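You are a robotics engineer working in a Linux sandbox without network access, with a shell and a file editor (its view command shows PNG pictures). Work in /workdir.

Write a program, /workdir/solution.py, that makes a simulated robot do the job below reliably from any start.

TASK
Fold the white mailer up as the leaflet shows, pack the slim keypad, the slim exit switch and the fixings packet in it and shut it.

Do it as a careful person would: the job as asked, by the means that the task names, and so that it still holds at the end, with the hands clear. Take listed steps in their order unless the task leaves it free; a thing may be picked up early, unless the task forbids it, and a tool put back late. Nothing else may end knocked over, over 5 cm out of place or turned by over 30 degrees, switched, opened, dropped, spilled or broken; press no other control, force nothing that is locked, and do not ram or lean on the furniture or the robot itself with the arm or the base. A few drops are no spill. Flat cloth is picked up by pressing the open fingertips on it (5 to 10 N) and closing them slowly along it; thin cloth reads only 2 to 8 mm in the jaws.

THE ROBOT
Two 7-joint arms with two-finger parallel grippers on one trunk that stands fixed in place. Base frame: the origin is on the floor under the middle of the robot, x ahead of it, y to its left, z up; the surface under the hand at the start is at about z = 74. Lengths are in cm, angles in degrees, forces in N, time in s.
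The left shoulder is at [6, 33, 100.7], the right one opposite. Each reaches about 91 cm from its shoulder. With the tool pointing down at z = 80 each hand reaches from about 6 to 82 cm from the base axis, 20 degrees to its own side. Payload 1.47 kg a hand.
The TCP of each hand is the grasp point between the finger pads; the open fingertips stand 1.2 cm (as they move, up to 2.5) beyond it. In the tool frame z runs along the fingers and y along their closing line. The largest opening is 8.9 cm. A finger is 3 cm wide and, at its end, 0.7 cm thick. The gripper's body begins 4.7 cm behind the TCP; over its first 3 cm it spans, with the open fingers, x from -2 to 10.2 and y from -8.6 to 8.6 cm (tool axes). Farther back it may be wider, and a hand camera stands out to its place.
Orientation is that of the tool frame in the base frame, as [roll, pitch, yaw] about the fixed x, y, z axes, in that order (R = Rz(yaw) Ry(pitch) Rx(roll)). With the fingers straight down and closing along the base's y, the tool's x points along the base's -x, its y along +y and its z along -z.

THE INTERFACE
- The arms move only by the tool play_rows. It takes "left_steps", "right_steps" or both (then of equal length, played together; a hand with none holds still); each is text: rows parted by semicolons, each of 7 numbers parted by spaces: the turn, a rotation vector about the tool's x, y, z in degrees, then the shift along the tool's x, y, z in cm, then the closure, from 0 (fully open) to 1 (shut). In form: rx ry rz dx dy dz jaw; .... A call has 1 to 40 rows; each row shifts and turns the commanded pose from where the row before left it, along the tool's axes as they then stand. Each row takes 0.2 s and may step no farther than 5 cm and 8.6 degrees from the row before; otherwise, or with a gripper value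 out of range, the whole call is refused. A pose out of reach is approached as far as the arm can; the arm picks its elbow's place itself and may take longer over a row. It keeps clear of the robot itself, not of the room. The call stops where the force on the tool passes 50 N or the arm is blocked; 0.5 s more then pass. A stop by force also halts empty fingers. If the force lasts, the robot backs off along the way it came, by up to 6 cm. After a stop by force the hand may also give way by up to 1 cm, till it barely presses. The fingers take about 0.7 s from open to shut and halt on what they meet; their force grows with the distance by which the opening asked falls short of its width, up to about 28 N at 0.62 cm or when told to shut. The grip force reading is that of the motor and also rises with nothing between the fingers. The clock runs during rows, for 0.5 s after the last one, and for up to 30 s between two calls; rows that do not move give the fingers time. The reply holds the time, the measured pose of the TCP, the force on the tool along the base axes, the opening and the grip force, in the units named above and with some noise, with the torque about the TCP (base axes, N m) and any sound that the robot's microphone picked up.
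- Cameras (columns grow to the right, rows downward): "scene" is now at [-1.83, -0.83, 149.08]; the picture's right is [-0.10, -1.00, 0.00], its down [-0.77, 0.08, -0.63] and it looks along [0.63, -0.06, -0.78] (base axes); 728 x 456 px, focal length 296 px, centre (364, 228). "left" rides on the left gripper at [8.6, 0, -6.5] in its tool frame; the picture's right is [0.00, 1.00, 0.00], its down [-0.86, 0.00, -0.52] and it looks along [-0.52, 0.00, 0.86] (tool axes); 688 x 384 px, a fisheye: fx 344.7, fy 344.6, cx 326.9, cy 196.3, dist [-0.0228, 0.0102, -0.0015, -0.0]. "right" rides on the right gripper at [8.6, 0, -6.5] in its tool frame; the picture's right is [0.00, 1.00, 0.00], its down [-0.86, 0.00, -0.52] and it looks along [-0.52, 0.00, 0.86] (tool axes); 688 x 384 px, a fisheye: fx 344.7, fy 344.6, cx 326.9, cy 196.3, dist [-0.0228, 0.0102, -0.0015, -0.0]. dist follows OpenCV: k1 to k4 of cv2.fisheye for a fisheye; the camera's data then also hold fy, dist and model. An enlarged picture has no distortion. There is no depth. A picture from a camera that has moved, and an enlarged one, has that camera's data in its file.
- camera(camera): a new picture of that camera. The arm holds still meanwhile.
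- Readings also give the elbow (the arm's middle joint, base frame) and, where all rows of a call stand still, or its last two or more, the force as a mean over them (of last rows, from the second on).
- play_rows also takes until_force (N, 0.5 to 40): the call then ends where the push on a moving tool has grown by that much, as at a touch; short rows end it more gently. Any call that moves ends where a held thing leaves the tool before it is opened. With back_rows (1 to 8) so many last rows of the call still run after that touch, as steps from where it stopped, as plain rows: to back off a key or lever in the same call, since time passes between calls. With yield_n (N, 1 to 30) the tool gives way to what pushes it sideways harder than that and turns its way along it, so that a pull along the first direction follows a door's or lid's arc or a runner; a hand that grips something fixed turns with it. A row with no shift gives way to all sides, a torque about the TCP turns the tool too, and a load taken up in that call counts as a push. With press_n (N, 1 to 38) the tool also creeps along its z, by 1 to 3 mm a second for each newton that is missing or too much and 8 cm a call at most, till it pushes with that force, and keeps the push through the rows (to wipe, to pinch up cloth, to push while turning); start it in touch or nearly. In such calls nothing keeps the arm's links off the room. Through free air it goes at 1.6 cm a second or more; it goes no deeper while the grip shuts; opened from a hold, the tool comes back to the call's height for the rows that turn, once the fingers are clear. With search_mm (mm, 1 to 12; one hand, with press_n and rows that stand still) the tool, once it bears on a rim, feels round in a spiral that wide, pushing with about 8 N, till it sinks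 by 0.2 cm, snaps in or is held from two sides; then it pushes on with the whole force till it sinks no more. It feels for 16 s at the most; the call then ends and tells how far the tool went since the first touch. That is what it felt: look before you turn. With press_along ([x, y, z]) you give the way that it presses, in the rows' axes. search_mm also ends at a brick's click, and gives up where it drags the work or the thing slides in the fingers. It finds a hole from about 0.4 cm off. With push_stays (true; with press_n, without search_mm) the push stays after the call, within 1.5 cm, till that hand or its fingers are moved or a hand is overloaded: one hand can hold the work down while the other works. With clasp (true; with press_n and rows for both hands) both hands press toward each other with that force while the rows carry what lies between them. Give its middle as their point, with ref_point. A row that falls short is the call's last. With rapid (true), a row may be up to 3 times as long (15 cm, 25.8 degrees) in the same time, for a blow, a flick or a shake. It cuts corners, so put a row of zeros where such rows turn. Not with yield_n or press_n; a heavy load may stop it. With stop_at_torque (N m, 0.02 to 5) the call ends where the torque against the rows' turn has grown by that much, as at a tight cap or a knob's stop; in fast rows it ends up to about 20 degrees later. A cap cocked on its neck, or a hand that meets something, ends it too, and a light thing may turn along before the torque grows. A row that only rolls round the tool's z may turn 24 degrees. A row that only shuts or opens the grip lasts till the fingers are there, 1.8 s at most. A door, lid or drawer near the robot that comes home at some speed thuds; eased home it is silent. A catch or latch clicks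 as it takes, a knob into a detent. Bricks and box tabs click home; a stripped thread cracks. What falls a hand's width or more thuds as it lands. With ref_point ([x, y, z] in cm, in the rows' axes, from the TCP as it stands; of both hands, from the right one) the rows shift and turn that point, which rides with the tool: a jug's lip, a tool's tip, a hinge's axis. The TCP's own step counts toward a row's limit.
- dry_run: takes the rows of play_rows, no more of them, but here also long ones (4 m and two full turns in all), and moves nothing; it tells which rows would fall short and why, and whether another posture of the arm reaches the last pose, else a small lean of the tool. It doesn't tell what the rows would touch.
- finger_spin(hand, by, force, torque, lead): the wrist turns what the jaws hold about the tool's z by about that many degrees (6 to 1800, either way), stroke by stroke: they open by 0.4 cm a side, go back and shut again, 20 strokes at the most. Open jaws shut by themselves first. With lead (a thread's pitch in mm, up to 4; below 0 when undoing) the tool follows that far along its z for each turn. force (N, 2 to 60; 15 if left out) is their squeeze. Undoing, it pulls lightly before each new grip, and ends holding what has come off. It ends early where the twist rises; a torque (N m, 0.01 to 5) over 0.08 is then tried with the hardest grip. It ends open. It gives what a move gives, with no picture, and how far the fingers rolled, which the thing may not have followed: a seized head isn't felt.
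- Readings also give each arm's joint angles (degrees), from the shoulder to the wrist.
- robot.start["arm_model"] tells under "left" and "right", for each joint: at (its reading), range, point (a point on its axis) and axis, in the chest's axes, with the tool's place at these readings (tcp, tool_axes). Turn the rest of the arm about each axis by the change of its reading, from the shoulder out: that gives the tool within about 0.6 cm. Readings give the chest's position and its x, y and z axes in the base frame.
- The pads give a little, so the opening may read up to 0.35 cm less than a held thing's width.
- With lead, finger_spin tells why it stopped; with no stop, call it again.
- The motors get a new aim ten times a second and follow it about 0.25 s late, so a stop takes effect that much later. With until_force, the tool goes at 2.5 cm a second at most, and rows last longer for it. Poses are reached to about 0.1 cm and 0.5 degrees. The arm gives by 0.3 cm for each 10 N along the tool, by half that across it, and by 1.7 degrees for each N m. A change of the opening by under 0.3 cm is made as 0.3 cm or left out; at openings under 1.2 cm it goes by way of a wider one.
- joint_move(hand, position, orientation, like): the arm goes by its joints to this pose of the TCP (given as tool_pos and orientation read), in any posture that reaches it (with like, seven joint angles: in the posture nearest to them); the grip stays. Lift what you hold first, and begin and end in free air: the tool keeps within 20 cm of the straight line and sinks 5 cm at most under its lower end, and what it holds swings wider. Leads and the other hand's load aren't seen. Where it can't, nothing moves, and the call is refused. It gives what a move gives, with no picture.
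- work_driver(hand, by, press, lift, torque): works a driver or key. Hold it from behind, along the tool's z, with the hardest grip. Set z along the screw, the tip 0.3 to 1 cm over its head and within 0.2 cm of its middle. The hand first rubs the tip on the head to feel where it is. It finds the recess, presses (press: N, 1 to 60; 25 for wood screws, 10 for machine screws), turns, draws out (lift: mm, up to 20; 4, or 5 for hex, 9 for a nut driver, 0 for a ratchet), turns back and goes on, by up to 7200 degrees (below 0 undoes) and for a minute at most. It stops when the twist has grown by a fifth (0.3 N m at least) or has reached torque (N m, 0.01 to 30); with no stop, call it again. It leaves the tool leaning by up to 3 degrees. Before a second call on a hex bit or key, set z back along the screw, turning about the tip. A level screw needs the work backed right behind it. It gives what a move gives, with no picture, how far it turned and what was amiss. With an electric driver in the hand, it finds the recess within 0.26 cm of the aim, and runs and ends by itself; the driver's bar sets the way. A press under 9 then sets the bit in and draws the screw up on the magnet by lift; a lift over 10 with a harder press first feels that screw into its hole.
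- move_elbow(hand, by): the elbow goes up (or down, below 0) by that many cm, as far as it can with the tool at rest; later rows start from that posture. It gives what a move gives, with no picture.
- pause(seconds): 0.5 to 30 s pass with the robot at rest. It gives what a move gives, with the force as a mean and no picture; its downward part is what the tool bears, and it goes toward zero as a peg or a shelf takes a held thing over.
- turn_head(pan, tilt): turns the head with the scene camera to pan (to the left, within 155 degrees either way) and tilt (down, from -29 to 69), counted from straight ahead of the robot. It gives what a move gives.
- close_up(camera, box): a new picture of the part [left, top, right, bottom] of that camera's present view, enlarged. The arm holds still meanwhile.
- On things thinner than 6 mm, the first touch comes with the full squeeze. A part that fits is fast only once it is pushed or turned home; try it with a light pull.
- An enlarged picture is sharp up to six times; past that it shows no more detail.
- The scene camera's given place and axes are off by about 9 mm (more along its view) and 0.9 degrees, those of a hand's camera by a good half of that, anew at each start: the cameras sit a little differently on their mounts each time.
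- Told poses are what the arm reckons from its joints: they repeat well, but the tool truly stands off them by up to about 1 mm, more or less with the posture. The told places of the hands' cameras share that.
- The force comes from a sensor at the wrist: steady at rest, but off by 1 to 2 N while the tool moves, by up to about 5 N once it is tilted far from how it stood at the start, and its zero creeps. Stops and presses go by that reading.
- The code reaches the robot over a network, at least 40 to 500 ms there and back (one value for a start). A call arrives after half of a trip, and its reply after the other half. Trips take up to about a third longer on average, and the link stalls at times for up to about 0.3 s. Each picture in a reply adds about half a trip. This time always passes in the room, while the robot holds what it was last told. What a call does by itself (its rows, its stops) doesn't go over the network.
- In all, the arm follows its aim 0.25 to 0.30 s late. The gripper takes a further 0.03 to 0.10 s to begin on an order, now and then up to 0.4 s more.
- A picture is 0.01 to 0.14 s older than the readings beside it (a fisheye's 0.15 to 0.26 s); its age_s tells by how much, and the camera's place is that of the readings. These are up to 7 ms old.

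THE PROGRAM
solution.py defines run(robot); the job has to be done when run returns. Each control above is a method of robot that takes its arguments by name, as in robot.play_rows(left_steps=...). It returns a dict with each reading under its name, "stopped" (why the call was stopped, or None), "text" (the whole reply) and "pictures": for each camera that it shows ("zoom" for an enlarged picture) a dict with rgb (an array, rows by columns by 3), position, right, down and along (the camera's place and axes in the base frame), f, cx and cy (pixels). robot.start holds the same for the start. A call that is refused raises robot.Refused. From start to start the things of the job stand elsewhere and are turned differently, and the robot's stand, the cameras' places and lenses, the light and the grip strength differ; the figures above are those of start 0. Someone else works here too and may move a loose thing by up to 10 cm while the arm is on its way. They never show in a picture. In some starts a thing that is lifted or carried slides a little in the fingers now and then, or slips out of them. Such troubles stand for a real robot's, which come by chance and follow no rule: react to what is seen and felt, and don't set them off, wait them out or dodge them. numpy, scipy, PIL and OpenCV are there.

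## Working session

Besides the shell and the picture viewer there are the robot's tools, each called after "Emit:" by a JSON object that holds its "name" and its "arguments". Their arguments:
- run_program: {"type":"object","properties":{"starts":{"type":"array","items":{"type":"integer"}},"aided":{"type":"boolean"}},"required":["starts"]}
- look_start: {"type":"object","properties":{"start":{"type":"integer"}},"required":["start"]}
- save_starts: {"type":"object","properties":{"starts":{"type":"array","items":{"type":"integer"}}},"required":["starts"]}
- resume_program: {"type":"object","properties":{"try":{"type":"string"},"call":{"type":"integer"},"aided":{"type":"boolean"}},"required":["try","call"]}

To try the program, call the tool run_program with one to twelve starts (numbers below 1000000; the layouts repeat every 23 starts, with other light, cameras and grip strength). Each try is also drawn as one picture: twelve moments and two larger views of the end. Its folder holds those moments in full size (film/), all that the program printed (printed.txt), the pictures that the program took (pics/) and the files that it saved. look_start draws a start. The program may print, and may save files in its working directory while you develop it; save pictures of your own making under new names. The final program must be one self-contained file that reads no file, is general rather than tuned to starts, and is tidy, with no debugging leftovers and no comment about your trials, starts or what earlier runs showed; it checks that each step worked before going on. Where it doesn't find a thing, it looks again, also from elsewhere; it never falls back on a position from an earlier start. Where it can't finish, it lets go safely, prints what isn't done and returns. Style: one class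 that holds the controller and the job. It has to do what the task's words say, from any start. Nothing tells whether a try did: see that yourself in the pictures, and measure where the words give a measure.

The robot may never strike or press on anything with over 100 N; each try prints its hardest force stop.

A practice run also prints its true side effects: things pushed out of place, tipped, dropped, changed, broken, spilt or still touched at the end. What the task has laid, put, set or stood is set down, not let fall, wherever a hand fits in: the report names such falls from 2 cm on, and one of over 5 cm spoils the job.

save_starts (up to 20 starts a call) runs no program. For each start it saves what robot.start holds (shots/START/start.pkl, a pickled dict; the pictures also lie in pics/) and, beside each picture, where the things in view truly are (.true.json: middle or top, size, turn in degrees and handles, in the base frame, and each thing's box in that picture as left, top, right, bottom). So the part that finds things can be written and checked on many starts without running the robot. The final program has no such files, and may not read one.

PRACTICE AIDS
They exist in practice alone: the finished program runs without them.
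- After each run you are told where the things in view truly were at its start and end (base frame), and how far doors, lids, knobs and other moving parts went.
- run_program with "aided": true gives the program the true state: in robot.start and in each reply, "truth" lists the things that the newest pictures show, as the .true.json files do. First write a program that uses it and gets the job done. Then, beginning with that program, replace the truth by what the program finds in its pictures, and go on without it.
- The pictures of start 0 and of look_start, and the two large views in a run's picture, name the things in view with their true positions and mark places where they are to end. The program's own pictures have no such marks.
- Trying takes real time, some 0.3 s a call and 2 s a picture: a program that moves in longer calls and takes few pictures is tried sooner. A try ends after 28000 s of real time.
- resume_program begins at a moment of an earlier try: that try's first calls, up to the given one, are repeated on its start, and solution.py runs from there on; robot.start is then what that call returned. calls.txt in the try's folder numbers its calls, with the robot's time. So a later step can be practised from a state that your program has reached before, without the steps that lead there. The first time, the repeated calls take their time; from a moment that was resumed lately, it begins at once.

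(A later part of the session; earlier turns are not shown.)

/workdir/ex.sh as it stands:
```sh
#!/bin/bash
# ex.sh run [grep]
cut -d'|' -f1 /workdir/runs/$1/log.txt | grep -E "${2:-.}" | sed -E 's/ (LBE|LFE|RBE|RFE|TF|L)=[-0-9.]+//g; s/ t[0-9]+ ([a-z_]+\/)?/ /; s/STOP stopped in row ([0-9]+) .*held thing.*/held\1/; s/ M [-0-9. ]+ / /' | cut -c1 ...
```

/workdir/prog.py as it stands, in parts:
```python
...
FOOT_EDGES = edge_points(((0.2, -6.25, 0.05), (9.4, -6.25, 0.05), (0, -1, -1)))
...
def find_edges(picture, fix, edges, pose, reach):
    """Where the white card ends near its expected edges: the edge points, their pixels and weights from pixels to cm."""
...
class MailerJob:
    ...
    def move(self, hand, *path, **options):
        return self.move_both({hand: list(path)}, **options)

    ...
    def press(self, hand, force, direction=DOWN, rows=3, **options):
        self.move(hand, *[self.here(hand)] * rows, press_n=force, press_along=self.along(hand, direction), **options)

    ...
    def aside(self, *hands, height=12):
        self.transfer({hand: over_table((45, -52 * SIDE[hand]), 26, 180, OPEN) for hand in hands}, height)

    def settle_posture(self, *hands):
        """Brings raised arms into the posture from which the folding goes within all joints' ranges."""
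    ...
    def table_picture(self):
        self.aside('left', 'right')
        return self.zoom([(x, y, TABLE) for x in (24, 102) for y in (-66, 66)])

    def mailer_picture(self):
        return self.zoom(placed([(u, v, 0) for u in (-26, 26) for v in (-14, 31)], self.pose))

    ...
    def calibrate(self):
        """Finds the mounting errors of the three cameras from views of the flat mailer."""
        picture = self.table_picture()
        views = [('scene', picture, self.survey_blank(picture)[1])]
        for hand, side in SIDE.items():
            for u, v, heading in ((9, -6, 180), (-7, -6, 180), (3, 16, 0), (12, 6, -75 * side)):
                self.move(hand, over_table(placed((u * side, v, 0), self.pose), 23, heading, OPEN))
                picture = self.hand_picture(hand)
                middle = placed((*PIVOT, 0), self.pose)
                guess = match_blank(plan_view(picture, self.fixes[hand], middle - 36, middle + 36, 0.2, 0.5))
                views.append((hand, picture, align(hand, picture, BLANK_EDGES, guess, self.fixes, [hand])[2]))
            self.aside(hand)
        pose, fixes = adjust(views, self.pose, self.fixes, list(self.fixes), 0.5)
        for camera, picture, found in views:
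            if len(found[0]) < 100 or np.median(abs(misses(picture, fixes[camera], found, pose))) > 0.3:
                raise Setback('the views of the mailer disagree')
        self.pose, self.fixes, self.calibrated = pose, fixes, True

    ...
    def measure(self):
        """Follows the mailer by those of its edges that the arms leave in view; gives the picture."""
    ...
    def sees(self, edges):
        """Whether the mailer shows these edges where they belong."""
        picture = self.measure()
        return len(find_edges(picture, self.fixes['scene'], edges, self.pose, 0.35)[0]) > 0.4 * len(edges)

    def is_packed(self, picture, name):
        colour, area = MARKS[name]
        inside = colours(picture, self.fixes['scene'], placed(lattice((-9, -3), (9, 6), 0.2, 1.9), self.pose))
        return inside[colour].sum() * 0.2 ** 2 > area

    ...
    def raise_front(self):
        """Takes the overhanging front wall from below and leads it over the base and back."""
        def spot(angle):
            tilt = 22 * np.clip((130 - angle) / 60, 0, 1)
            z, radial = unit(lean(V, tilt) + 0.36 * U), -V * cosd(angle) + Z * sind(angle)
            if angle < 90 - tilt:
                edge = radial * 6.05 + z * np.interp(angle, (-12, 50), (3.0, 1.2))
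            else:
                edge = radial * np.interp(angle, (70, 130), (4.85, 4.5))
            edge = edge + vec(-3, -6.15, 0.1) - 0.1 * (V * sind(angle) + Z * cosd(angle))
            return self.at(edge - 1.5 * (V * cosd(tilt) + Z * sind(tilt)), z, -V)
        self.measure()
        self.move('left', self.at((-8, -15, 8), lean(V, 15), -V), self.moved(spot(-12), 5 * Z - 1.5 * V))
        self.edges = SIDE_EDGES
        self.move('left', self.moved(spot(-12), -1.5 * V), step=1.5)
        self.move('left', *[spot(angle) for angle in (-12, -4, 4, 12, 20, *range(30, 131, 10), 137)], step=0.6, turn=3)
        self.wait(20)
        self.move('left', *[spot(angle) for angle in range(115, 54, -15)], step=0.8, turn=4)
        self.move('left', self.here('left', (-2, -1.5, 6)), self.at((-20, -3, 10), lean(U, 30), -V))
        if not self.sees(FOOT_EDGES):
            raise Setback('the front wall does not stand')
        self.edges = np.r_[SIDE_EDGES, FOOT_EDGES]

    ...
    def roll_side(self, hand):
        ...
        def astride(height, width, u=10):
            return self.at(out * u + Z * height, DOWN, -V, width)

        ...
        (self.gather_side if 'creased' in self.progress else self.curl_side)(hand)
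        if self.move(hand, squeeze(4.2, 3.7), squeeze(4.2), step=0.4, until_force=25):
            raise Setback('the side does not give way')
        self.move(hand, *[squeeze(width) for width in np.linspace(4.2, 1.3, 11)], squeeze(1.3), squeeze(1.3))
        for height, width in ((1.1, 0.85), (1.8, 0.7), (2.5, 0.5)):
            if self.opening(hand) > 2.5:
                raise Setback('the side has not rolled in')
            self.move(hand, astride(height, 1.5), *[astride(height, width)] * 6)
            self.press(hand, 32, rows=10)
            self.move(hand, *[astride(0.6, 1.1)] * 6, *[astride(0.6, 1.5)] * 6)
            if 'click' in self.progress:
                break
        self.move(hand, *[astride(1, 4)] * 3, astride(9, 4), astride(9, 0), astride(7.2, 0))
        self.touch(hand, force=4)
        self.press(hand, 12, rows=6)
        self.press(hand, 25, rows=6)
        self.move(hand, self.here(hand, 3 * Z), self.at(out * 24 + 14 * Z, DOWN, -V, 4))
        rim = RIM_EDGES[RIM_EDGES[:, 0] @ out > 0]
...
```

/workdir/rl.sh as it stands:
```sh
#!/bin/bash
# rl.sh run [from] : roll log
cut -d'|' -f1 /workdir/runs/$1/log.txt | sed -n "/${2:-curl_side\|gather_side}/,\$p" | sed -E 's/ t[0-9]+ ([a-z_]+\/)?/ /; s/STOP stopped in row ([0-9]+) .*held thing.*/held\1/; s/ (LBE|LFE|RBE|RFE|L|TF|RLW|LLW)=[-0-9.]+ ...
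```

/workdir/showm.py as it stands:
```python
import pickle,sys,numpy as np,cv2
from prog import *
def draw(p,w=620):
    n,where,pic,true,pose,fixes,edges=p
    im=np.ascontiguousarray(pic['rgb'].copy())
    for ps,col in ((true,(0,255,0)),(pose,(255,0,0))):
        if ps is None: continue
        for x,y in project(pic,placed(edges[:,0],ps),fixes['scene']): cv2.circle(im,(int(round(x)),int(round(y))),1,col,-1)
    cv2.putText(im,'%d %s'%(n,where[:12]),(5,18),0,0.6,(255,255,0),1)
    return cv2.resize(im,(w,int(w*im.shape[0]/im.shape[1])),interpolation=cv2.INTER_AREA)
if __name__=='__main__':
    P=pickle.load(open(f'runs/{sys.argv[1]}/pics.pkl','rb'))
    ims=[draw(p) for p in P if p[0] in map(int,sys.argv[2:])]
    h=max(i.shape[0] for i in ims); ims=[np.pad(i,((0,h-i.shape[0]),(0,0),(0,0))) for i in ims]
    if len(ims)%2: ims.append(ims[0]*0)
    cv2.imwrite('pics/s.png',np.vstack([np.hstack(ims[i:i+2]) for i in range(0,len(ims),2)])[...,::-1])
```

```bash
cd /workdir; python summ.py 062
```

```text
## 062_start30 ['444', 't1180', 'clear_hands:1041'] cal  u 0.09 v -0.03 yaw -0.2 worst [0.3, -0.11, -0.6] measfail 2 strokes 3 parks 1
   BW . 128 . 83 79 . FW 130>77 ears 144>85 145>86 141>83 143>84 OW 80>44 83>45 rollF [20.2, 18.6] clicks ['roll_side*2', 'roll_side*2'] wings 151>. 148>87 flap 139>84
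   ! 251 t664 roll_side/press:423 heard: click, click STOP stopped in row 6 (right hand): the force on the tool passed its limit at 50 N (the reading
   ! RETREAT Setback('stopped in row 6 (right hand): the force on the tool passed its limit at 50 N (the readings are from after the stop); the commanded pose is n <252 retreat/back_off:791
   wood ['_side:9171.00', '_side:9171.00', 'wing:10041.00', 'wing:10041.00'] inhand ['-0.19', 's0.75', '-0.32', 's0.45', '0.24', 's0.20']
   frontslip 0.5 -1.0 lifts 4 curl 94>77 86>86/99>80 slack 0 drags 7 near 0 held ['85/86'] END ['FW=89.1 LOW=89.6 LWT=92.1 L=90.4 RBE=89.6 RFE=89.5 RIW=93.1 RLW=89.0 ROW=89.6 RWT=86.2 TF=89.2']
   P stopped in row 6 (right hand): the force on the tool passed its limit at 50 N (the readings are from after the stop); the commanded pose is now the measured one.
The mailer is folded, packed and shut.
## 062_start31 ['388', 't969', 'clear_hands:1041'] cal  u 0.01 v -0.03 yaw -0.4 worst [0.23, -0.1, -0.4] measfail 0 strokes 1 parks 1
   BW . 128 . 83 79 . FW 133>79 ears 143>85 143>84 141>83 145>86 OW 82>44 82>45 rollF [19.0, 15.9] clicks ['roll_side*2', 'roll_side*2'] wings 150>. 150>. flap 139>84
   wood ['_side:9171.00', '_side:9171.00', 'wing:10041.00', 'wing:10041.00'] inhand ['-0.13', 's0.65', '-0.34', 's0.65', '-0.44', 's-0.50']
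   frontslip 0.5 -0.8 lifts 3 curl 99>79 84>84/99>78 slack 0 drags 6 near 0 held ['./.'] END ['FW=89.1 LOW=89.5 LWT=91.1 L=90.5 RBE=89.6 RFE=89.5 RIW=94.1 RLW=89.0 ROW=89.6 RWT=85.2 TF=89.2']
   P The mailer is folded, packed and shut.
## 062_start34 ['457', 't1228', 'clear_hands:1041'] cal  u 0.07 v 0.04 yaw 0.2 worst [0.22, -0.11, -0.5] measfail 3 strokes 2 parks 1
   BW . 127 . 83 79 . FW 133>79 ears 143>85 144>85 141>83 144>85 OW 82>44 83>45 rollF [13.6, 19.2] clicks ['roll_side*2', 'roll_side*2'] wings 150>. 152>. flap 139>84
   ! 319 t862 pick/transfer:440 left hand OOR: row 16 (row 16: joint 6 at its end (1 is at the shoulder); short by 1.7 cm and 7.0 degrees)
   ! RETREAT Setback('a pose is out of reach') <320 retreat/back_off:791
   ! 321 t866 retreat/back_off:791 left hand OOR: row 4 (row 4: joint 1, 6 at its end (1 is at the shoulder); short by 1.6 cm and 0.0 degrees)
   ! 323 t868 retreat/rise:1111 left hand OOR: row 1 (row 1: joint 1, 6 at its end (1 is at the shoulder); short by 1.2 cm and 0.0 degrees)
   wood ['_side:9171.00', '_side:9171.00', 'wing:10041.00', 'wing:10041.00'] inhand ['-0.18', 's0.70', '-0.26', 's0.80', '0.01', 's-0.05']
   frontslip 0.4 -0.9 lifts 4 curl 94>77 99>78 slack 0 drags 6 near 0 held ['87/85'] END ['FW=89.1 LOW=89.6 LWT=92.7 L=90.5 RBE=89.6 RFE=89.5 RIW=89.9 RLW=89.6 ROW=89.5 RWT=89.4 TF=89.1']
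   P Setback in packing the keypad: a pose is out of reach.
While drawing back: a pose is out of reach.
While drawing back: a pose is out of reach.
The mailer is folded, packed and shut.
## 062_start36 ['435', 't1139', 'clear_hands:1041'] cal  u -0.02 v 0.00 yaw 0.2 worst [0.85, -0.12, 0.5] measfail 1 strokes 2 parks 1
   BW . 128 . 83 80 . FW 131>78 ears 142>84 145>86 142>84 144>85 OW 80>43 81>44 rollF [15.0, 17.0] clicks ['roll_side*2', 'roll_side*2', 'tabs*1'] wings 148>87 87>87/148>86 flap 139>84
   ! RETREAT Setback('the tabs have not clicked home') <283 retreat/back_off:791
   wood ['_side:9171.00', '_side:9171.00', 'sees0.03', 'wing:10041.00', 'wing:10041.00'] inhand ['-0.55', 's0.30', '-0.4', 's0.70', '-0.27', 's-0.20']
   frontslip 0.5 -0.9 lifts 3 curl 94>76 87>87/98>78 slack 0 drags 9 near 0 held ['84/87'] END ['BW=91.2 FW=89.1 LWT=92.5 L=90.5 RBE=89.6 RFE=89.5 RIW=91.0 RLW=89.0 ROW=89.5 RWT=88.3 TF=89.1']
   P Setback in rolling the left side in: the tabs have not clicked home.
The mailer is folded, packed and shut.
## 062_start38 ['259', 't533', 'aside/transfer:440'] cal - worst  measfail 0 strokes 2 parks 1
   BW  FW  ears - - - - OW  rollF [0, 0] clicks [] wings  flap 
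   ! 100 t201 prepare/calibrate:520 left hand OOR: row 22 (row 22: the arm is stretched; short by 1.1 cm and 8.0 degrees)
   ! RETREAT Setback('a pose is out of reach') <101 retreat/back_off:791
   ! 102 t204 retreat/back_off:791 left hand OOR: row 4 (row 4: the arm is stretched; short by 1.8 cm and 0.0 degrees)
   ! 104 t206 retreat/rise:1111 left hand OOR: row 1 (row 1: the arm is stretched; short by 0.7 cm and 0.0 degrees)
   ! 133 t267 prepare/calibrate:520 left hand OOR: row 22 (row 22: the arm is stretched; short by 0.9 cm and 6.0 degrees)
   ! RETREAT Setback('a pose is out of reach') <134 retreat/back_off:791
   ! 135 t271 retreat/back_off:791 left hand OOR: row 4 (row 4: the arm is stretched; short by 2.0 cm and 0.0 degrees)
   ! ...17 more
   wood [] inhand []
   P g the left side in, packing the keypad, packing the exit switch, packing the fixings packet, folding the left wing, folding the right wing, folding the tuck flap, shutting the lid, clearing the hands.
## 062_start41 ['432', 't1074', 'clear_hands:1041'] cal  u -0.12 v 0.05 yaw 0.2 worst [-0.15, 0.13, -0.6] measfail 3 strokes 3 parks 1
   BW . 128 . 83 79 . FW 132>78 ears 143>84 143>85 143>84 143>85 OW 82>44 83>45 rollF [6.7, 22.3] clicks ['roll_side*2', 'roll_side*2'] wings 151>. 153>. flap 140>84
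   ! 382 t919 change_hold/hold_rim:778 left hand OOR: row 31 (row 31: joint 6, 7 at its end (1 is at the shoulder); short by 0.2 cm and 7.0 degree
   ! RETREAT Setback('a pose is out of reach') <383 retreat/back_off:791
   ! 385 t923 retreat/back_off:791 left hand OOR: row 5 (row 5: joint 6, 7 at its end (1 is at the shoulder); short by 2.0 cm and 1.0 degrees)
   ! 387 t926 retreat/rise:1111 left hand OOR: row 1 (row 1: joint 6, 7 at its end (1 is at the shoulder); short by 1.6 cm and 0.0 degrees)
   wood ['_side:9171.00', '_side:9171.00', 'wing:10041.00', 'wing:10041.00'] inhand ['-0.44', 's0.75', '-0.31', 's0.55', '-0.22', 's-0.25']
   frontslip 0.4 -1.0 lifts 4 curl 95>74 93>93/99>82 slack 0 drags 6 near 0 held ['86/85'] END ['BW=91.2 FW=89.1 LWT=90.6 L=90.5 RBE=89.6 RFE=89.5 RIW=87.2 RLW=89.9 ROW=89.6 RWT=92.1 TF=89.1']
   P Setback in folding the right wing: a pose is out of reach.
While drawing back: a pose is out of reach.
While drawing back: a pose is out of reach.
The mailer is folded, packed and shut.
## 062_start43 ['426', 't1086', 'clear_hands:1041'] cal  u -0.00 v 0.01 yaw 0.2 worst [0.16, -0.14, -0.7] measfail 0 strokes 2 parks 0
   BW . 128 . 83 79 . FW 130>77 ears 142>84 145>86 141>84 144>85 OW 81>44 82>45 rollF [16.8, 17.6] clicks ['roll_side*2', 'roll_side*2'] wings 150>. 150>. flap 140>84
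   ! RETREAT Setback('the lid stands ajar') <391 retreat/back_off:791
   ! 396 t994 retreat/settle_posture:450 right hand OOR: row 40 (row 40: joint 1, 3, 7 at its end (1 is at the shoulder); short by 0.1 cm and 7.0 de
   wood ['_side:9171.00', '_side:9171.00', 'wing:10041.00', 'wing:10041.00', 'relocate0.04', 'hold_rim0.06', 'shut_lid0.07'] inhand ['-0.3', 's0.40', '-0.27', 's0.60', '0.14', 's0.10']
   frontslip 0.5 -1.5 lifts 4 curl 99>79 99>80 slack 0 drags 7 near 0 held ['86/86'] END ['FW=89.1 LOW=89.6 LWT=91.8 L=90.5 RBE=89.6 RFE=89.5 RIW=86.9 RLW=89.0 ROW=89.6 RWT=92.4 TF=89.1']
   P Setback in shutting the lid: the lid stands ajar.
The mailer is folded, packed and shut.
## 062_start44 ['467', 't1144', 'clear_hands:1041'] cal  u 0.01 v 0.06 yaw -0.3 worst [0.19, 0.11, -0.5] measfail 3 strokes 3 parks 1
   BW . 127 . 83 79 . FW 133>79 ears 143>84 145>86 141>84 143>85 OW 80>43 82>45 rollF [16.6, 21.9] clicks ['roll_side*2', 'roll_side*2'] wings 149>. 149>. flap 140>84
   ! JUMP slim exit switch [70.0, -30.4, 74.8] -> [65.3, -32.3, 74.8] yaw -72.0 tilt 0 <30 clear_table/pick:609
   ! RETREAT Setback('the exit switch is not in the fingers') <33 retreat/back_off:791
   ! 35 t72 retreat/rise:1111 right hand OOR: row 5 (row 5: the arm is stretched; short by 2.3 cm and 0.0 degrees)
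   ! 337 t834 pick/transfer:440 left hand OOR: row 7 (row 7: joint 1, 6 at its end (1 is at the shoulder); short by 2.8 cm and 1.0 degrees)
   ! RETREAT Setback('a pose is out of reach') <338 retreat/back_off:791
   ! 339 t838 retreat/back_off:791 left hand OOR: row 4 (row 4: joint 1, 6 at its end (1 is at the shoulder); short by 1.0 cm and 0.0 degrees)
   ! 341 t839 retreat/rise:1111 left hand OOR: row 1 (row 1: joint 1, 6 at its end (1 is at the shoulder); short by 1.0 cm and 0.0 degrees)
   wood ['_side:9171.00', '_side:9171.00', 'wing:10041.00', 'wing:10041.00'] inhand ['-0.59', 's0.35', '-0.24', 's0.50', '0.17', 's0.15']
   frontslip 0.5 -1.0 lifts 3 curl 99>81 99>79 slack 0 drags 7 near 0 held ['./86'] END ['FW=89.1 LOW=89.6 LWT=92.6 L=90.5 RBE=89.6 RFE=89.5 RIW=88.8 RLW=89.0 ROW=89.6 RWT=90.5 TF=89.2']
   P e is out of reach.
Setback in packing the keypad: a pose is out of reach.
While drawing back: a pose is out of reach.
While drawing back: a pose is out of reach.
The mailer is folded, packed and shut.
## 062_start45 ['435', 't1112', 'clear_hands:1041'] cal  u 0.11 v -0.01 yaw 0.0 worst [0.25, -0.14, -0.6] measfail 0 strokes 3 parks 1
   BW . 128 . 83 79 . FW 132>79 ears 143>85 145>86 141>83 144>86 OW 80>43 82>44 rollF [17.0, 16.5] clicks ['roll_side*2', 'roll_side*2'] wings 151>. 148>87 flap 140>84
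   ! 282 t728 roll_side/press:423 heard: click, click STOP stopped in row 6 (left hand): the force on the tool passed its limit at 53 N (the readings
   ! RETREAT Setback('stopped in row 6 (left hand): the force on the tool passed its limit at 53 N (the readings are from after the stop); the commanded pose is no <283 retreat/back_off:791
   wood ['_side:9171.00', '_side:9171.00', 'wing:10041.00', 'wing:10041.00'] inhand ['-0.21', 's0.60', '-0.18', 's0.65', '0.08', 's-0.05']
   frontslip 0.4 -0.8 lifts 3 curl 99>79 99>79 slack 0 drags 7 near 0 held ['./.'] END ['FW=89.1 LOW=89.6 LWT=92.2 L=90.5 RBE=89.6 RFE=89.5 RIW=87.5 RLW=89.0 ROW=89.6 RWT=91.8 TF=89.1']
   P  stopped in row 6 (left hand): the force on the tool passed its limit at 53 N (the readings are from after the stop); the commanded pose is now the measured one.
The mailer is folded, packed and shut.
```

```bash
cd /workdir && ./rl.sh 062_start36 'STEP rolling the left' | grep -vE 'transfer|back_off' | head -34 | cut -c1-135; echo; ./ex.sh 062_start43 | grep -A14 'STEP shutting' | cut -c1-150; grep -A16 'STEP shutting' runs/062_start43/log.txt | grep -oE ' (L|TF)=[-0-9]+' | tr -d '\n'; echo;  grep -A16 'STEP shutting' runs/062_start44/log.txt | grep -oE ' (L|TF)=[-0-9]+' | tr -d '\n'; echo; grep -E 'calibrate' runs/062_start38/log.txt | head -7 | cut -c1-130
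```

```text
STEP rolling the left side in @ 262
263 roll_side:965 L[-26.0 -0.1 6.5] F[-0.1 -0.6 0.4] w0.00 g18 FW=87 LIW=14 LWT=7 RIW=94 RWT=86 
   SEE roll_side:966 measure  err u 0.09 v -0.03 yaw 0.1
   SEE roll_side:967 anchor  err u 0.04 v -0.03 yaw 0.1
265 curl_side:929 L[-16.9 -0.0 6.5] F[0.1 -0.2 0.5] w0.00 g22 LIW=14 LOW=45 LWT=7 RIW=94 RWT=86 
266 curl_side:930 L[-11.2 -0.1 7.7] F[-0.7 -0.8 0.7] w0.00 g21 LIW=14 LOW=83 LWT=7 RIW=94 RWT=86 
267 curl_side:931 L[-8.6 -0.0 6.5] F[-1.7 0.1 6.7] w0.00 g21 LIW=23 LWT=72 RIW=94 RWT=87 
268 press:423 L[-8.5 -0.0 6.0] F[-0.3 0.4 6.7] w0.00 g21 LIW=22 LWT=93 RIW=94 RWT=87 
269 wait:341 L[-8.6 -0.0 5.9] F[0.4 -0.2 5.7] w0.00 g21 R[10.0 0.1 1.0] F[2.9 -3.7 25.6] w0.92 g26 LIW=20 LWT=98 RIW=94 RWT=87 
270 curl_side:940 L[-9.5 -0.2 7.1] F[-0.0 0.3 1.1] w6.04 g0 LIW=18 LOW=77 LWT=78 RIW=94 RWT=87 
271 curl_side:942 L[-9.1 -0.2 5.3] F[1.5 -1.2 6.3] w6.17 g2 LIW=37 LOW=79 LWT=77 RIW=94 RWT=87 
272 roll_side:969 L[-8.6 -0.2 0.8] F[1.2 -0.5 0.9] w4.22 g1 LIW=52 LWT=98 RIW=94 RWT=87 
273 roll_side:971 L[-9.6 -0.2 1.1] F[1.8 1.1 0.0] w1.58 g10 LIW=100 LWT=72 RIW=93 RWT=87 
274 roll_side:975 L[-10.0 -0.1 1.1] F[1.4 2.3 -0.6] w0.96 g8 LIW=109 LWT=72 RIW=93 RWT=87 
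275 press:423 L[-10.0 -0.1 0.3] F[-10.7 -8.2 31.8] w0.92 g14 LIW=100 LWT=81 RIW=93 heard: click, click 
276 roll_side:977 L[-9.7 -0.1 0.0] F[-1.0 -2.0 17.0] w1.72 g9 LIW=99 LWT=81 RIW=93 
277 roll_side:980 L[-10.1 -0.4 6.4] F[-0.2 -1.8 4.1] w0.00 g22 LIW=98 LWT=81 RIW=93 
278 touch:416 L[-10.2 -0.4 6.5] F[-0.4 0.4 1.6] w0.00 g21 LIW=98 LWT=81 RIW=93 
279 press:423 L[-10.1 -0.3 6.4] F[-2.6 -4.4 11.9] w0.00 g22 LIW=98 LWT=81 RIW=93 
280 press:423 L[-10.1 -0.3 6.3] F[-7.4 -9.4 24.7] w0.00 g21 RIW=93 
281 roll_side:984 L[-24.1 -0.3 12.8] F[0.2 -0.3 0.4] w3.99 g0 RIW=93 
   WOOD sees/measure:543 0.03
   SEE roll_side/sees:549 measure  err u 0.85 v -0.09 yaw 0.2
RETREAT Setback('the tabs have not clicked home')
   SEE find_again/relocate:1115 measure  err u 0.13 v -0.06 yaw -0.0
297 pinch:753 R[10.2 0.0 4.6] F[0.8 -0.3 0.1] w4.55 g0 RWT=87 
298 pinch:755 R[10.0 -0.1 1.3] F[1.0 -0.1 -0.1] w0.92 g27 RIW=93 
299 press:423 R[10.0 -0.0 1.3] F[7.1 -7.6 24.6] w0.92 g27 RIW=93 
300 roll_side:965 L[-25.9 -0.2 6.4] F[-0.2 -0.2 0.1] w0.00 g21 RIW=93 
   SEE roll_side:966 measure  err u 0.07 v -0.02 yaw 0.2
   SEE roll_side:967 anchor  err u 0.04 v -0.02 yaw 0.2
302 gather_side:950 L[-16.8 -0.1 5.1] F[-0.4 -0.7 0.7] w8.88 g0 RIW=93 
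303 gather_side:951 L[-10.0 -0.1 6.3] F[0.0 -0.5 0.4] w1.88 g0 
304 press:423 L[-9.7 -0.1 4.7] F[1.3 -2.4 22.1] w2.21 g9 LIW=86 LWT=95 

STEP shutting the lid @ 379
   SEE shut_lid:1027 measure  err u 0.14 v -0.07 yaw 0.2
381 shut_lid:1028 R[2.8 10.1 14.7] F[-0.2 0.2 -0.7] w8.88 g0 
382 shut_lid:1029 R[3.0 -3.1 9.7] F[0.7 1.0 3.1] w8.88 g0 
383 shut_lid:1030 R[2.9 -2.1 8.3] F[5.9 -3.0 16.4] w7.59 g15 
384 shut_lid:1031 R[2.9 -3.5 7.2] F[0.2 0.1 1.7] w7.32 g1 held3
385 shut_lid:1031 R[2.8 -7.5 7.0] F[0.2 4.4 5.0] w7.20 g4 
386 press:423 R[2.8 -7.5 6.9] F[0.8 3.7 6.5] w7.20 g4 
387 shut_lid:1033 R[2.9 -7.8 10.6] F[0.0 0.8 -0.6] w7.08 g0 
388 shut_lid:1034 R[15.2 -4.6 7.3] F[0.5 0.3 -0.9] w0.00 g23 RIW=87 
389 wait:341 L[-11.1 -1.8 5.8] F[-3.5 -5.4 25.1] w6.21 g9 R[15.2 -4.6 7.3] F[0.4 0.4 -1.0] w0.00 g23 RIW=87 
390 shut_lid:1036 R[10.7 -4.6 7.3] F[0.9 0.6 -0.7] w0.00 g22 RIW=87 
RETREAT Setback('the lid stands ajar')
391 back_off:791 R[10.7 -4.6 17.4] F[0.2 0.6 -0.9] w4.47 g0 
392 back_off:791 L[-12.0 -2.2 6.7] F[-0.6 -0.1 -0.3] w6.00 g0 held5
 L=-31 TF=84 L=53 TF=84 L=64 TF=98 L=81 TF=78 L=85 TF=66 L=86 TF=62 L=66 TF=68 L=40 TF=68 L=41 TF=68 L=41 TF=68 L=41 TF=68
 L=-32 TF=84 L=51 TF=84 L=72 TF=102 L=90 TF=89
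   SEE prepare/calibrate:517 survey bench [ 48.8  -7.  -90. ]  err u 0.69 v 0.65 yaw -1.2
94 t188 prepare/calibrate:520 L[-8.5 -5.1 22.9] F[-0.4 0.2 -0.1] w8.66 g0 M 48.3 -6.2 -90.9  |  q-40 26 90 111 -27 72 -120
97 t193 prepare/calibrate:520 L[7.4 -5.4 22.8] F[-0.0 0.2 0.0] w8.66 g0 M 48.3 -6.2 -90.9  |  q8 40 64 81 -36 81 -108
100 t201 prepare/calibrate:520 L[-1.1 14.7 22.9] F[-0.0 0.3 -0.2] w8.66 g0 M 48.3 -6.2 -90.9  left hand out of reach, approached a
   SEE prepare/calibrate:517 survey bench [ 48.8  -7.  -90. ]  err u 0.58 v 0.56 yaw -1.2
127 t256 prepare/calibrate:520 L[-8.6 -5.4 22.7] F[0.2 0.4 -0.4] w8.66 g0 M 48.3 -6.2 -90.9  |  q-41 27 92 111 -29 72 -119
130 t260 prepare/calibrate:520 L[7.5 -5.6 22.9] F[-0.3 -0.0 -0.3] w8.66 g0 M 48.3 -6.2 -90.9  |  q8 40 65 81 -36 82 -107
```

```bash
cd /workdir && python showm.py 062_start36 282 && python - <<'E'
s=open('prog.py').read()
def rep(a,b,n=1):
    global s
    assert s.count(a)==n,(a,s.count(a))
    s=s.replace(a,b)
rep("(3, 16, 0), (12, 6","(3, 11, 0), (12, 6")
rep("""            self.press(hand, 32, rows=10)
""","""            self.move(hand, *[astride(-0.7, width)] * 5, step=0.25)
""")
rep('''        """Whether the mailer shows these edges where they belong."""
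        picture = self.measure()
        return len(find_edges(picture, self.fixes['scene'], edges, self.pose, 0.35)[0]) > 0.4 * len(edges)
''','''        """Whether the mailer shows these edges where they belong."""
        return len(find_edges(self.mailer_picture(), self.fixes['scene'], edges, self.pose, 0.45)[0]) > 0.4 * len(edges)
''')
rep("""        if not self.sees(FOOT_EDGES):""","""        self.measure()
        if not self.sees(FOOT_EDGES):""")
rep("""        self.aside('left', 'right')
        if self.is_packed(self.measure(), name):
            return
""","""        self.aside('left', 'right')
        if self.is_packed(self.measure(), name):
            return
        self.settle_posture('left', 'right')
""")
open('prog.py','w').write(s)
E
grep -n 'STEP shutting' runs/062_start43/log.txt; sed -n '/^37[7-9] /p' runs/062_start43/log.txt | cut -c1-100
```

```text
394:STEP shutting the lid @ 379
377 t942 fold_flap/wait:341 L[-11.1 -1.8 5.9] F[-3.6 -5.3 24.4] w6.15 g8 R[-2.5 13.3 12.9] F[3.5 0.9
378 t944 fold_flap:1017 R[-2.5 9.5 18.5] F[3.5 2.0 2.1] w0.27 g25 M 44.4 -7.2 -94.0 L=-31 TF=86 |  q
379 t945 fold_flap:1018 R[-2.6 4.6 21.8] F[1.2 0.7 -0.5] w3.00 g0 M 44.4 -7.2 -94.0 L=-31 TF=84 |  q
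```

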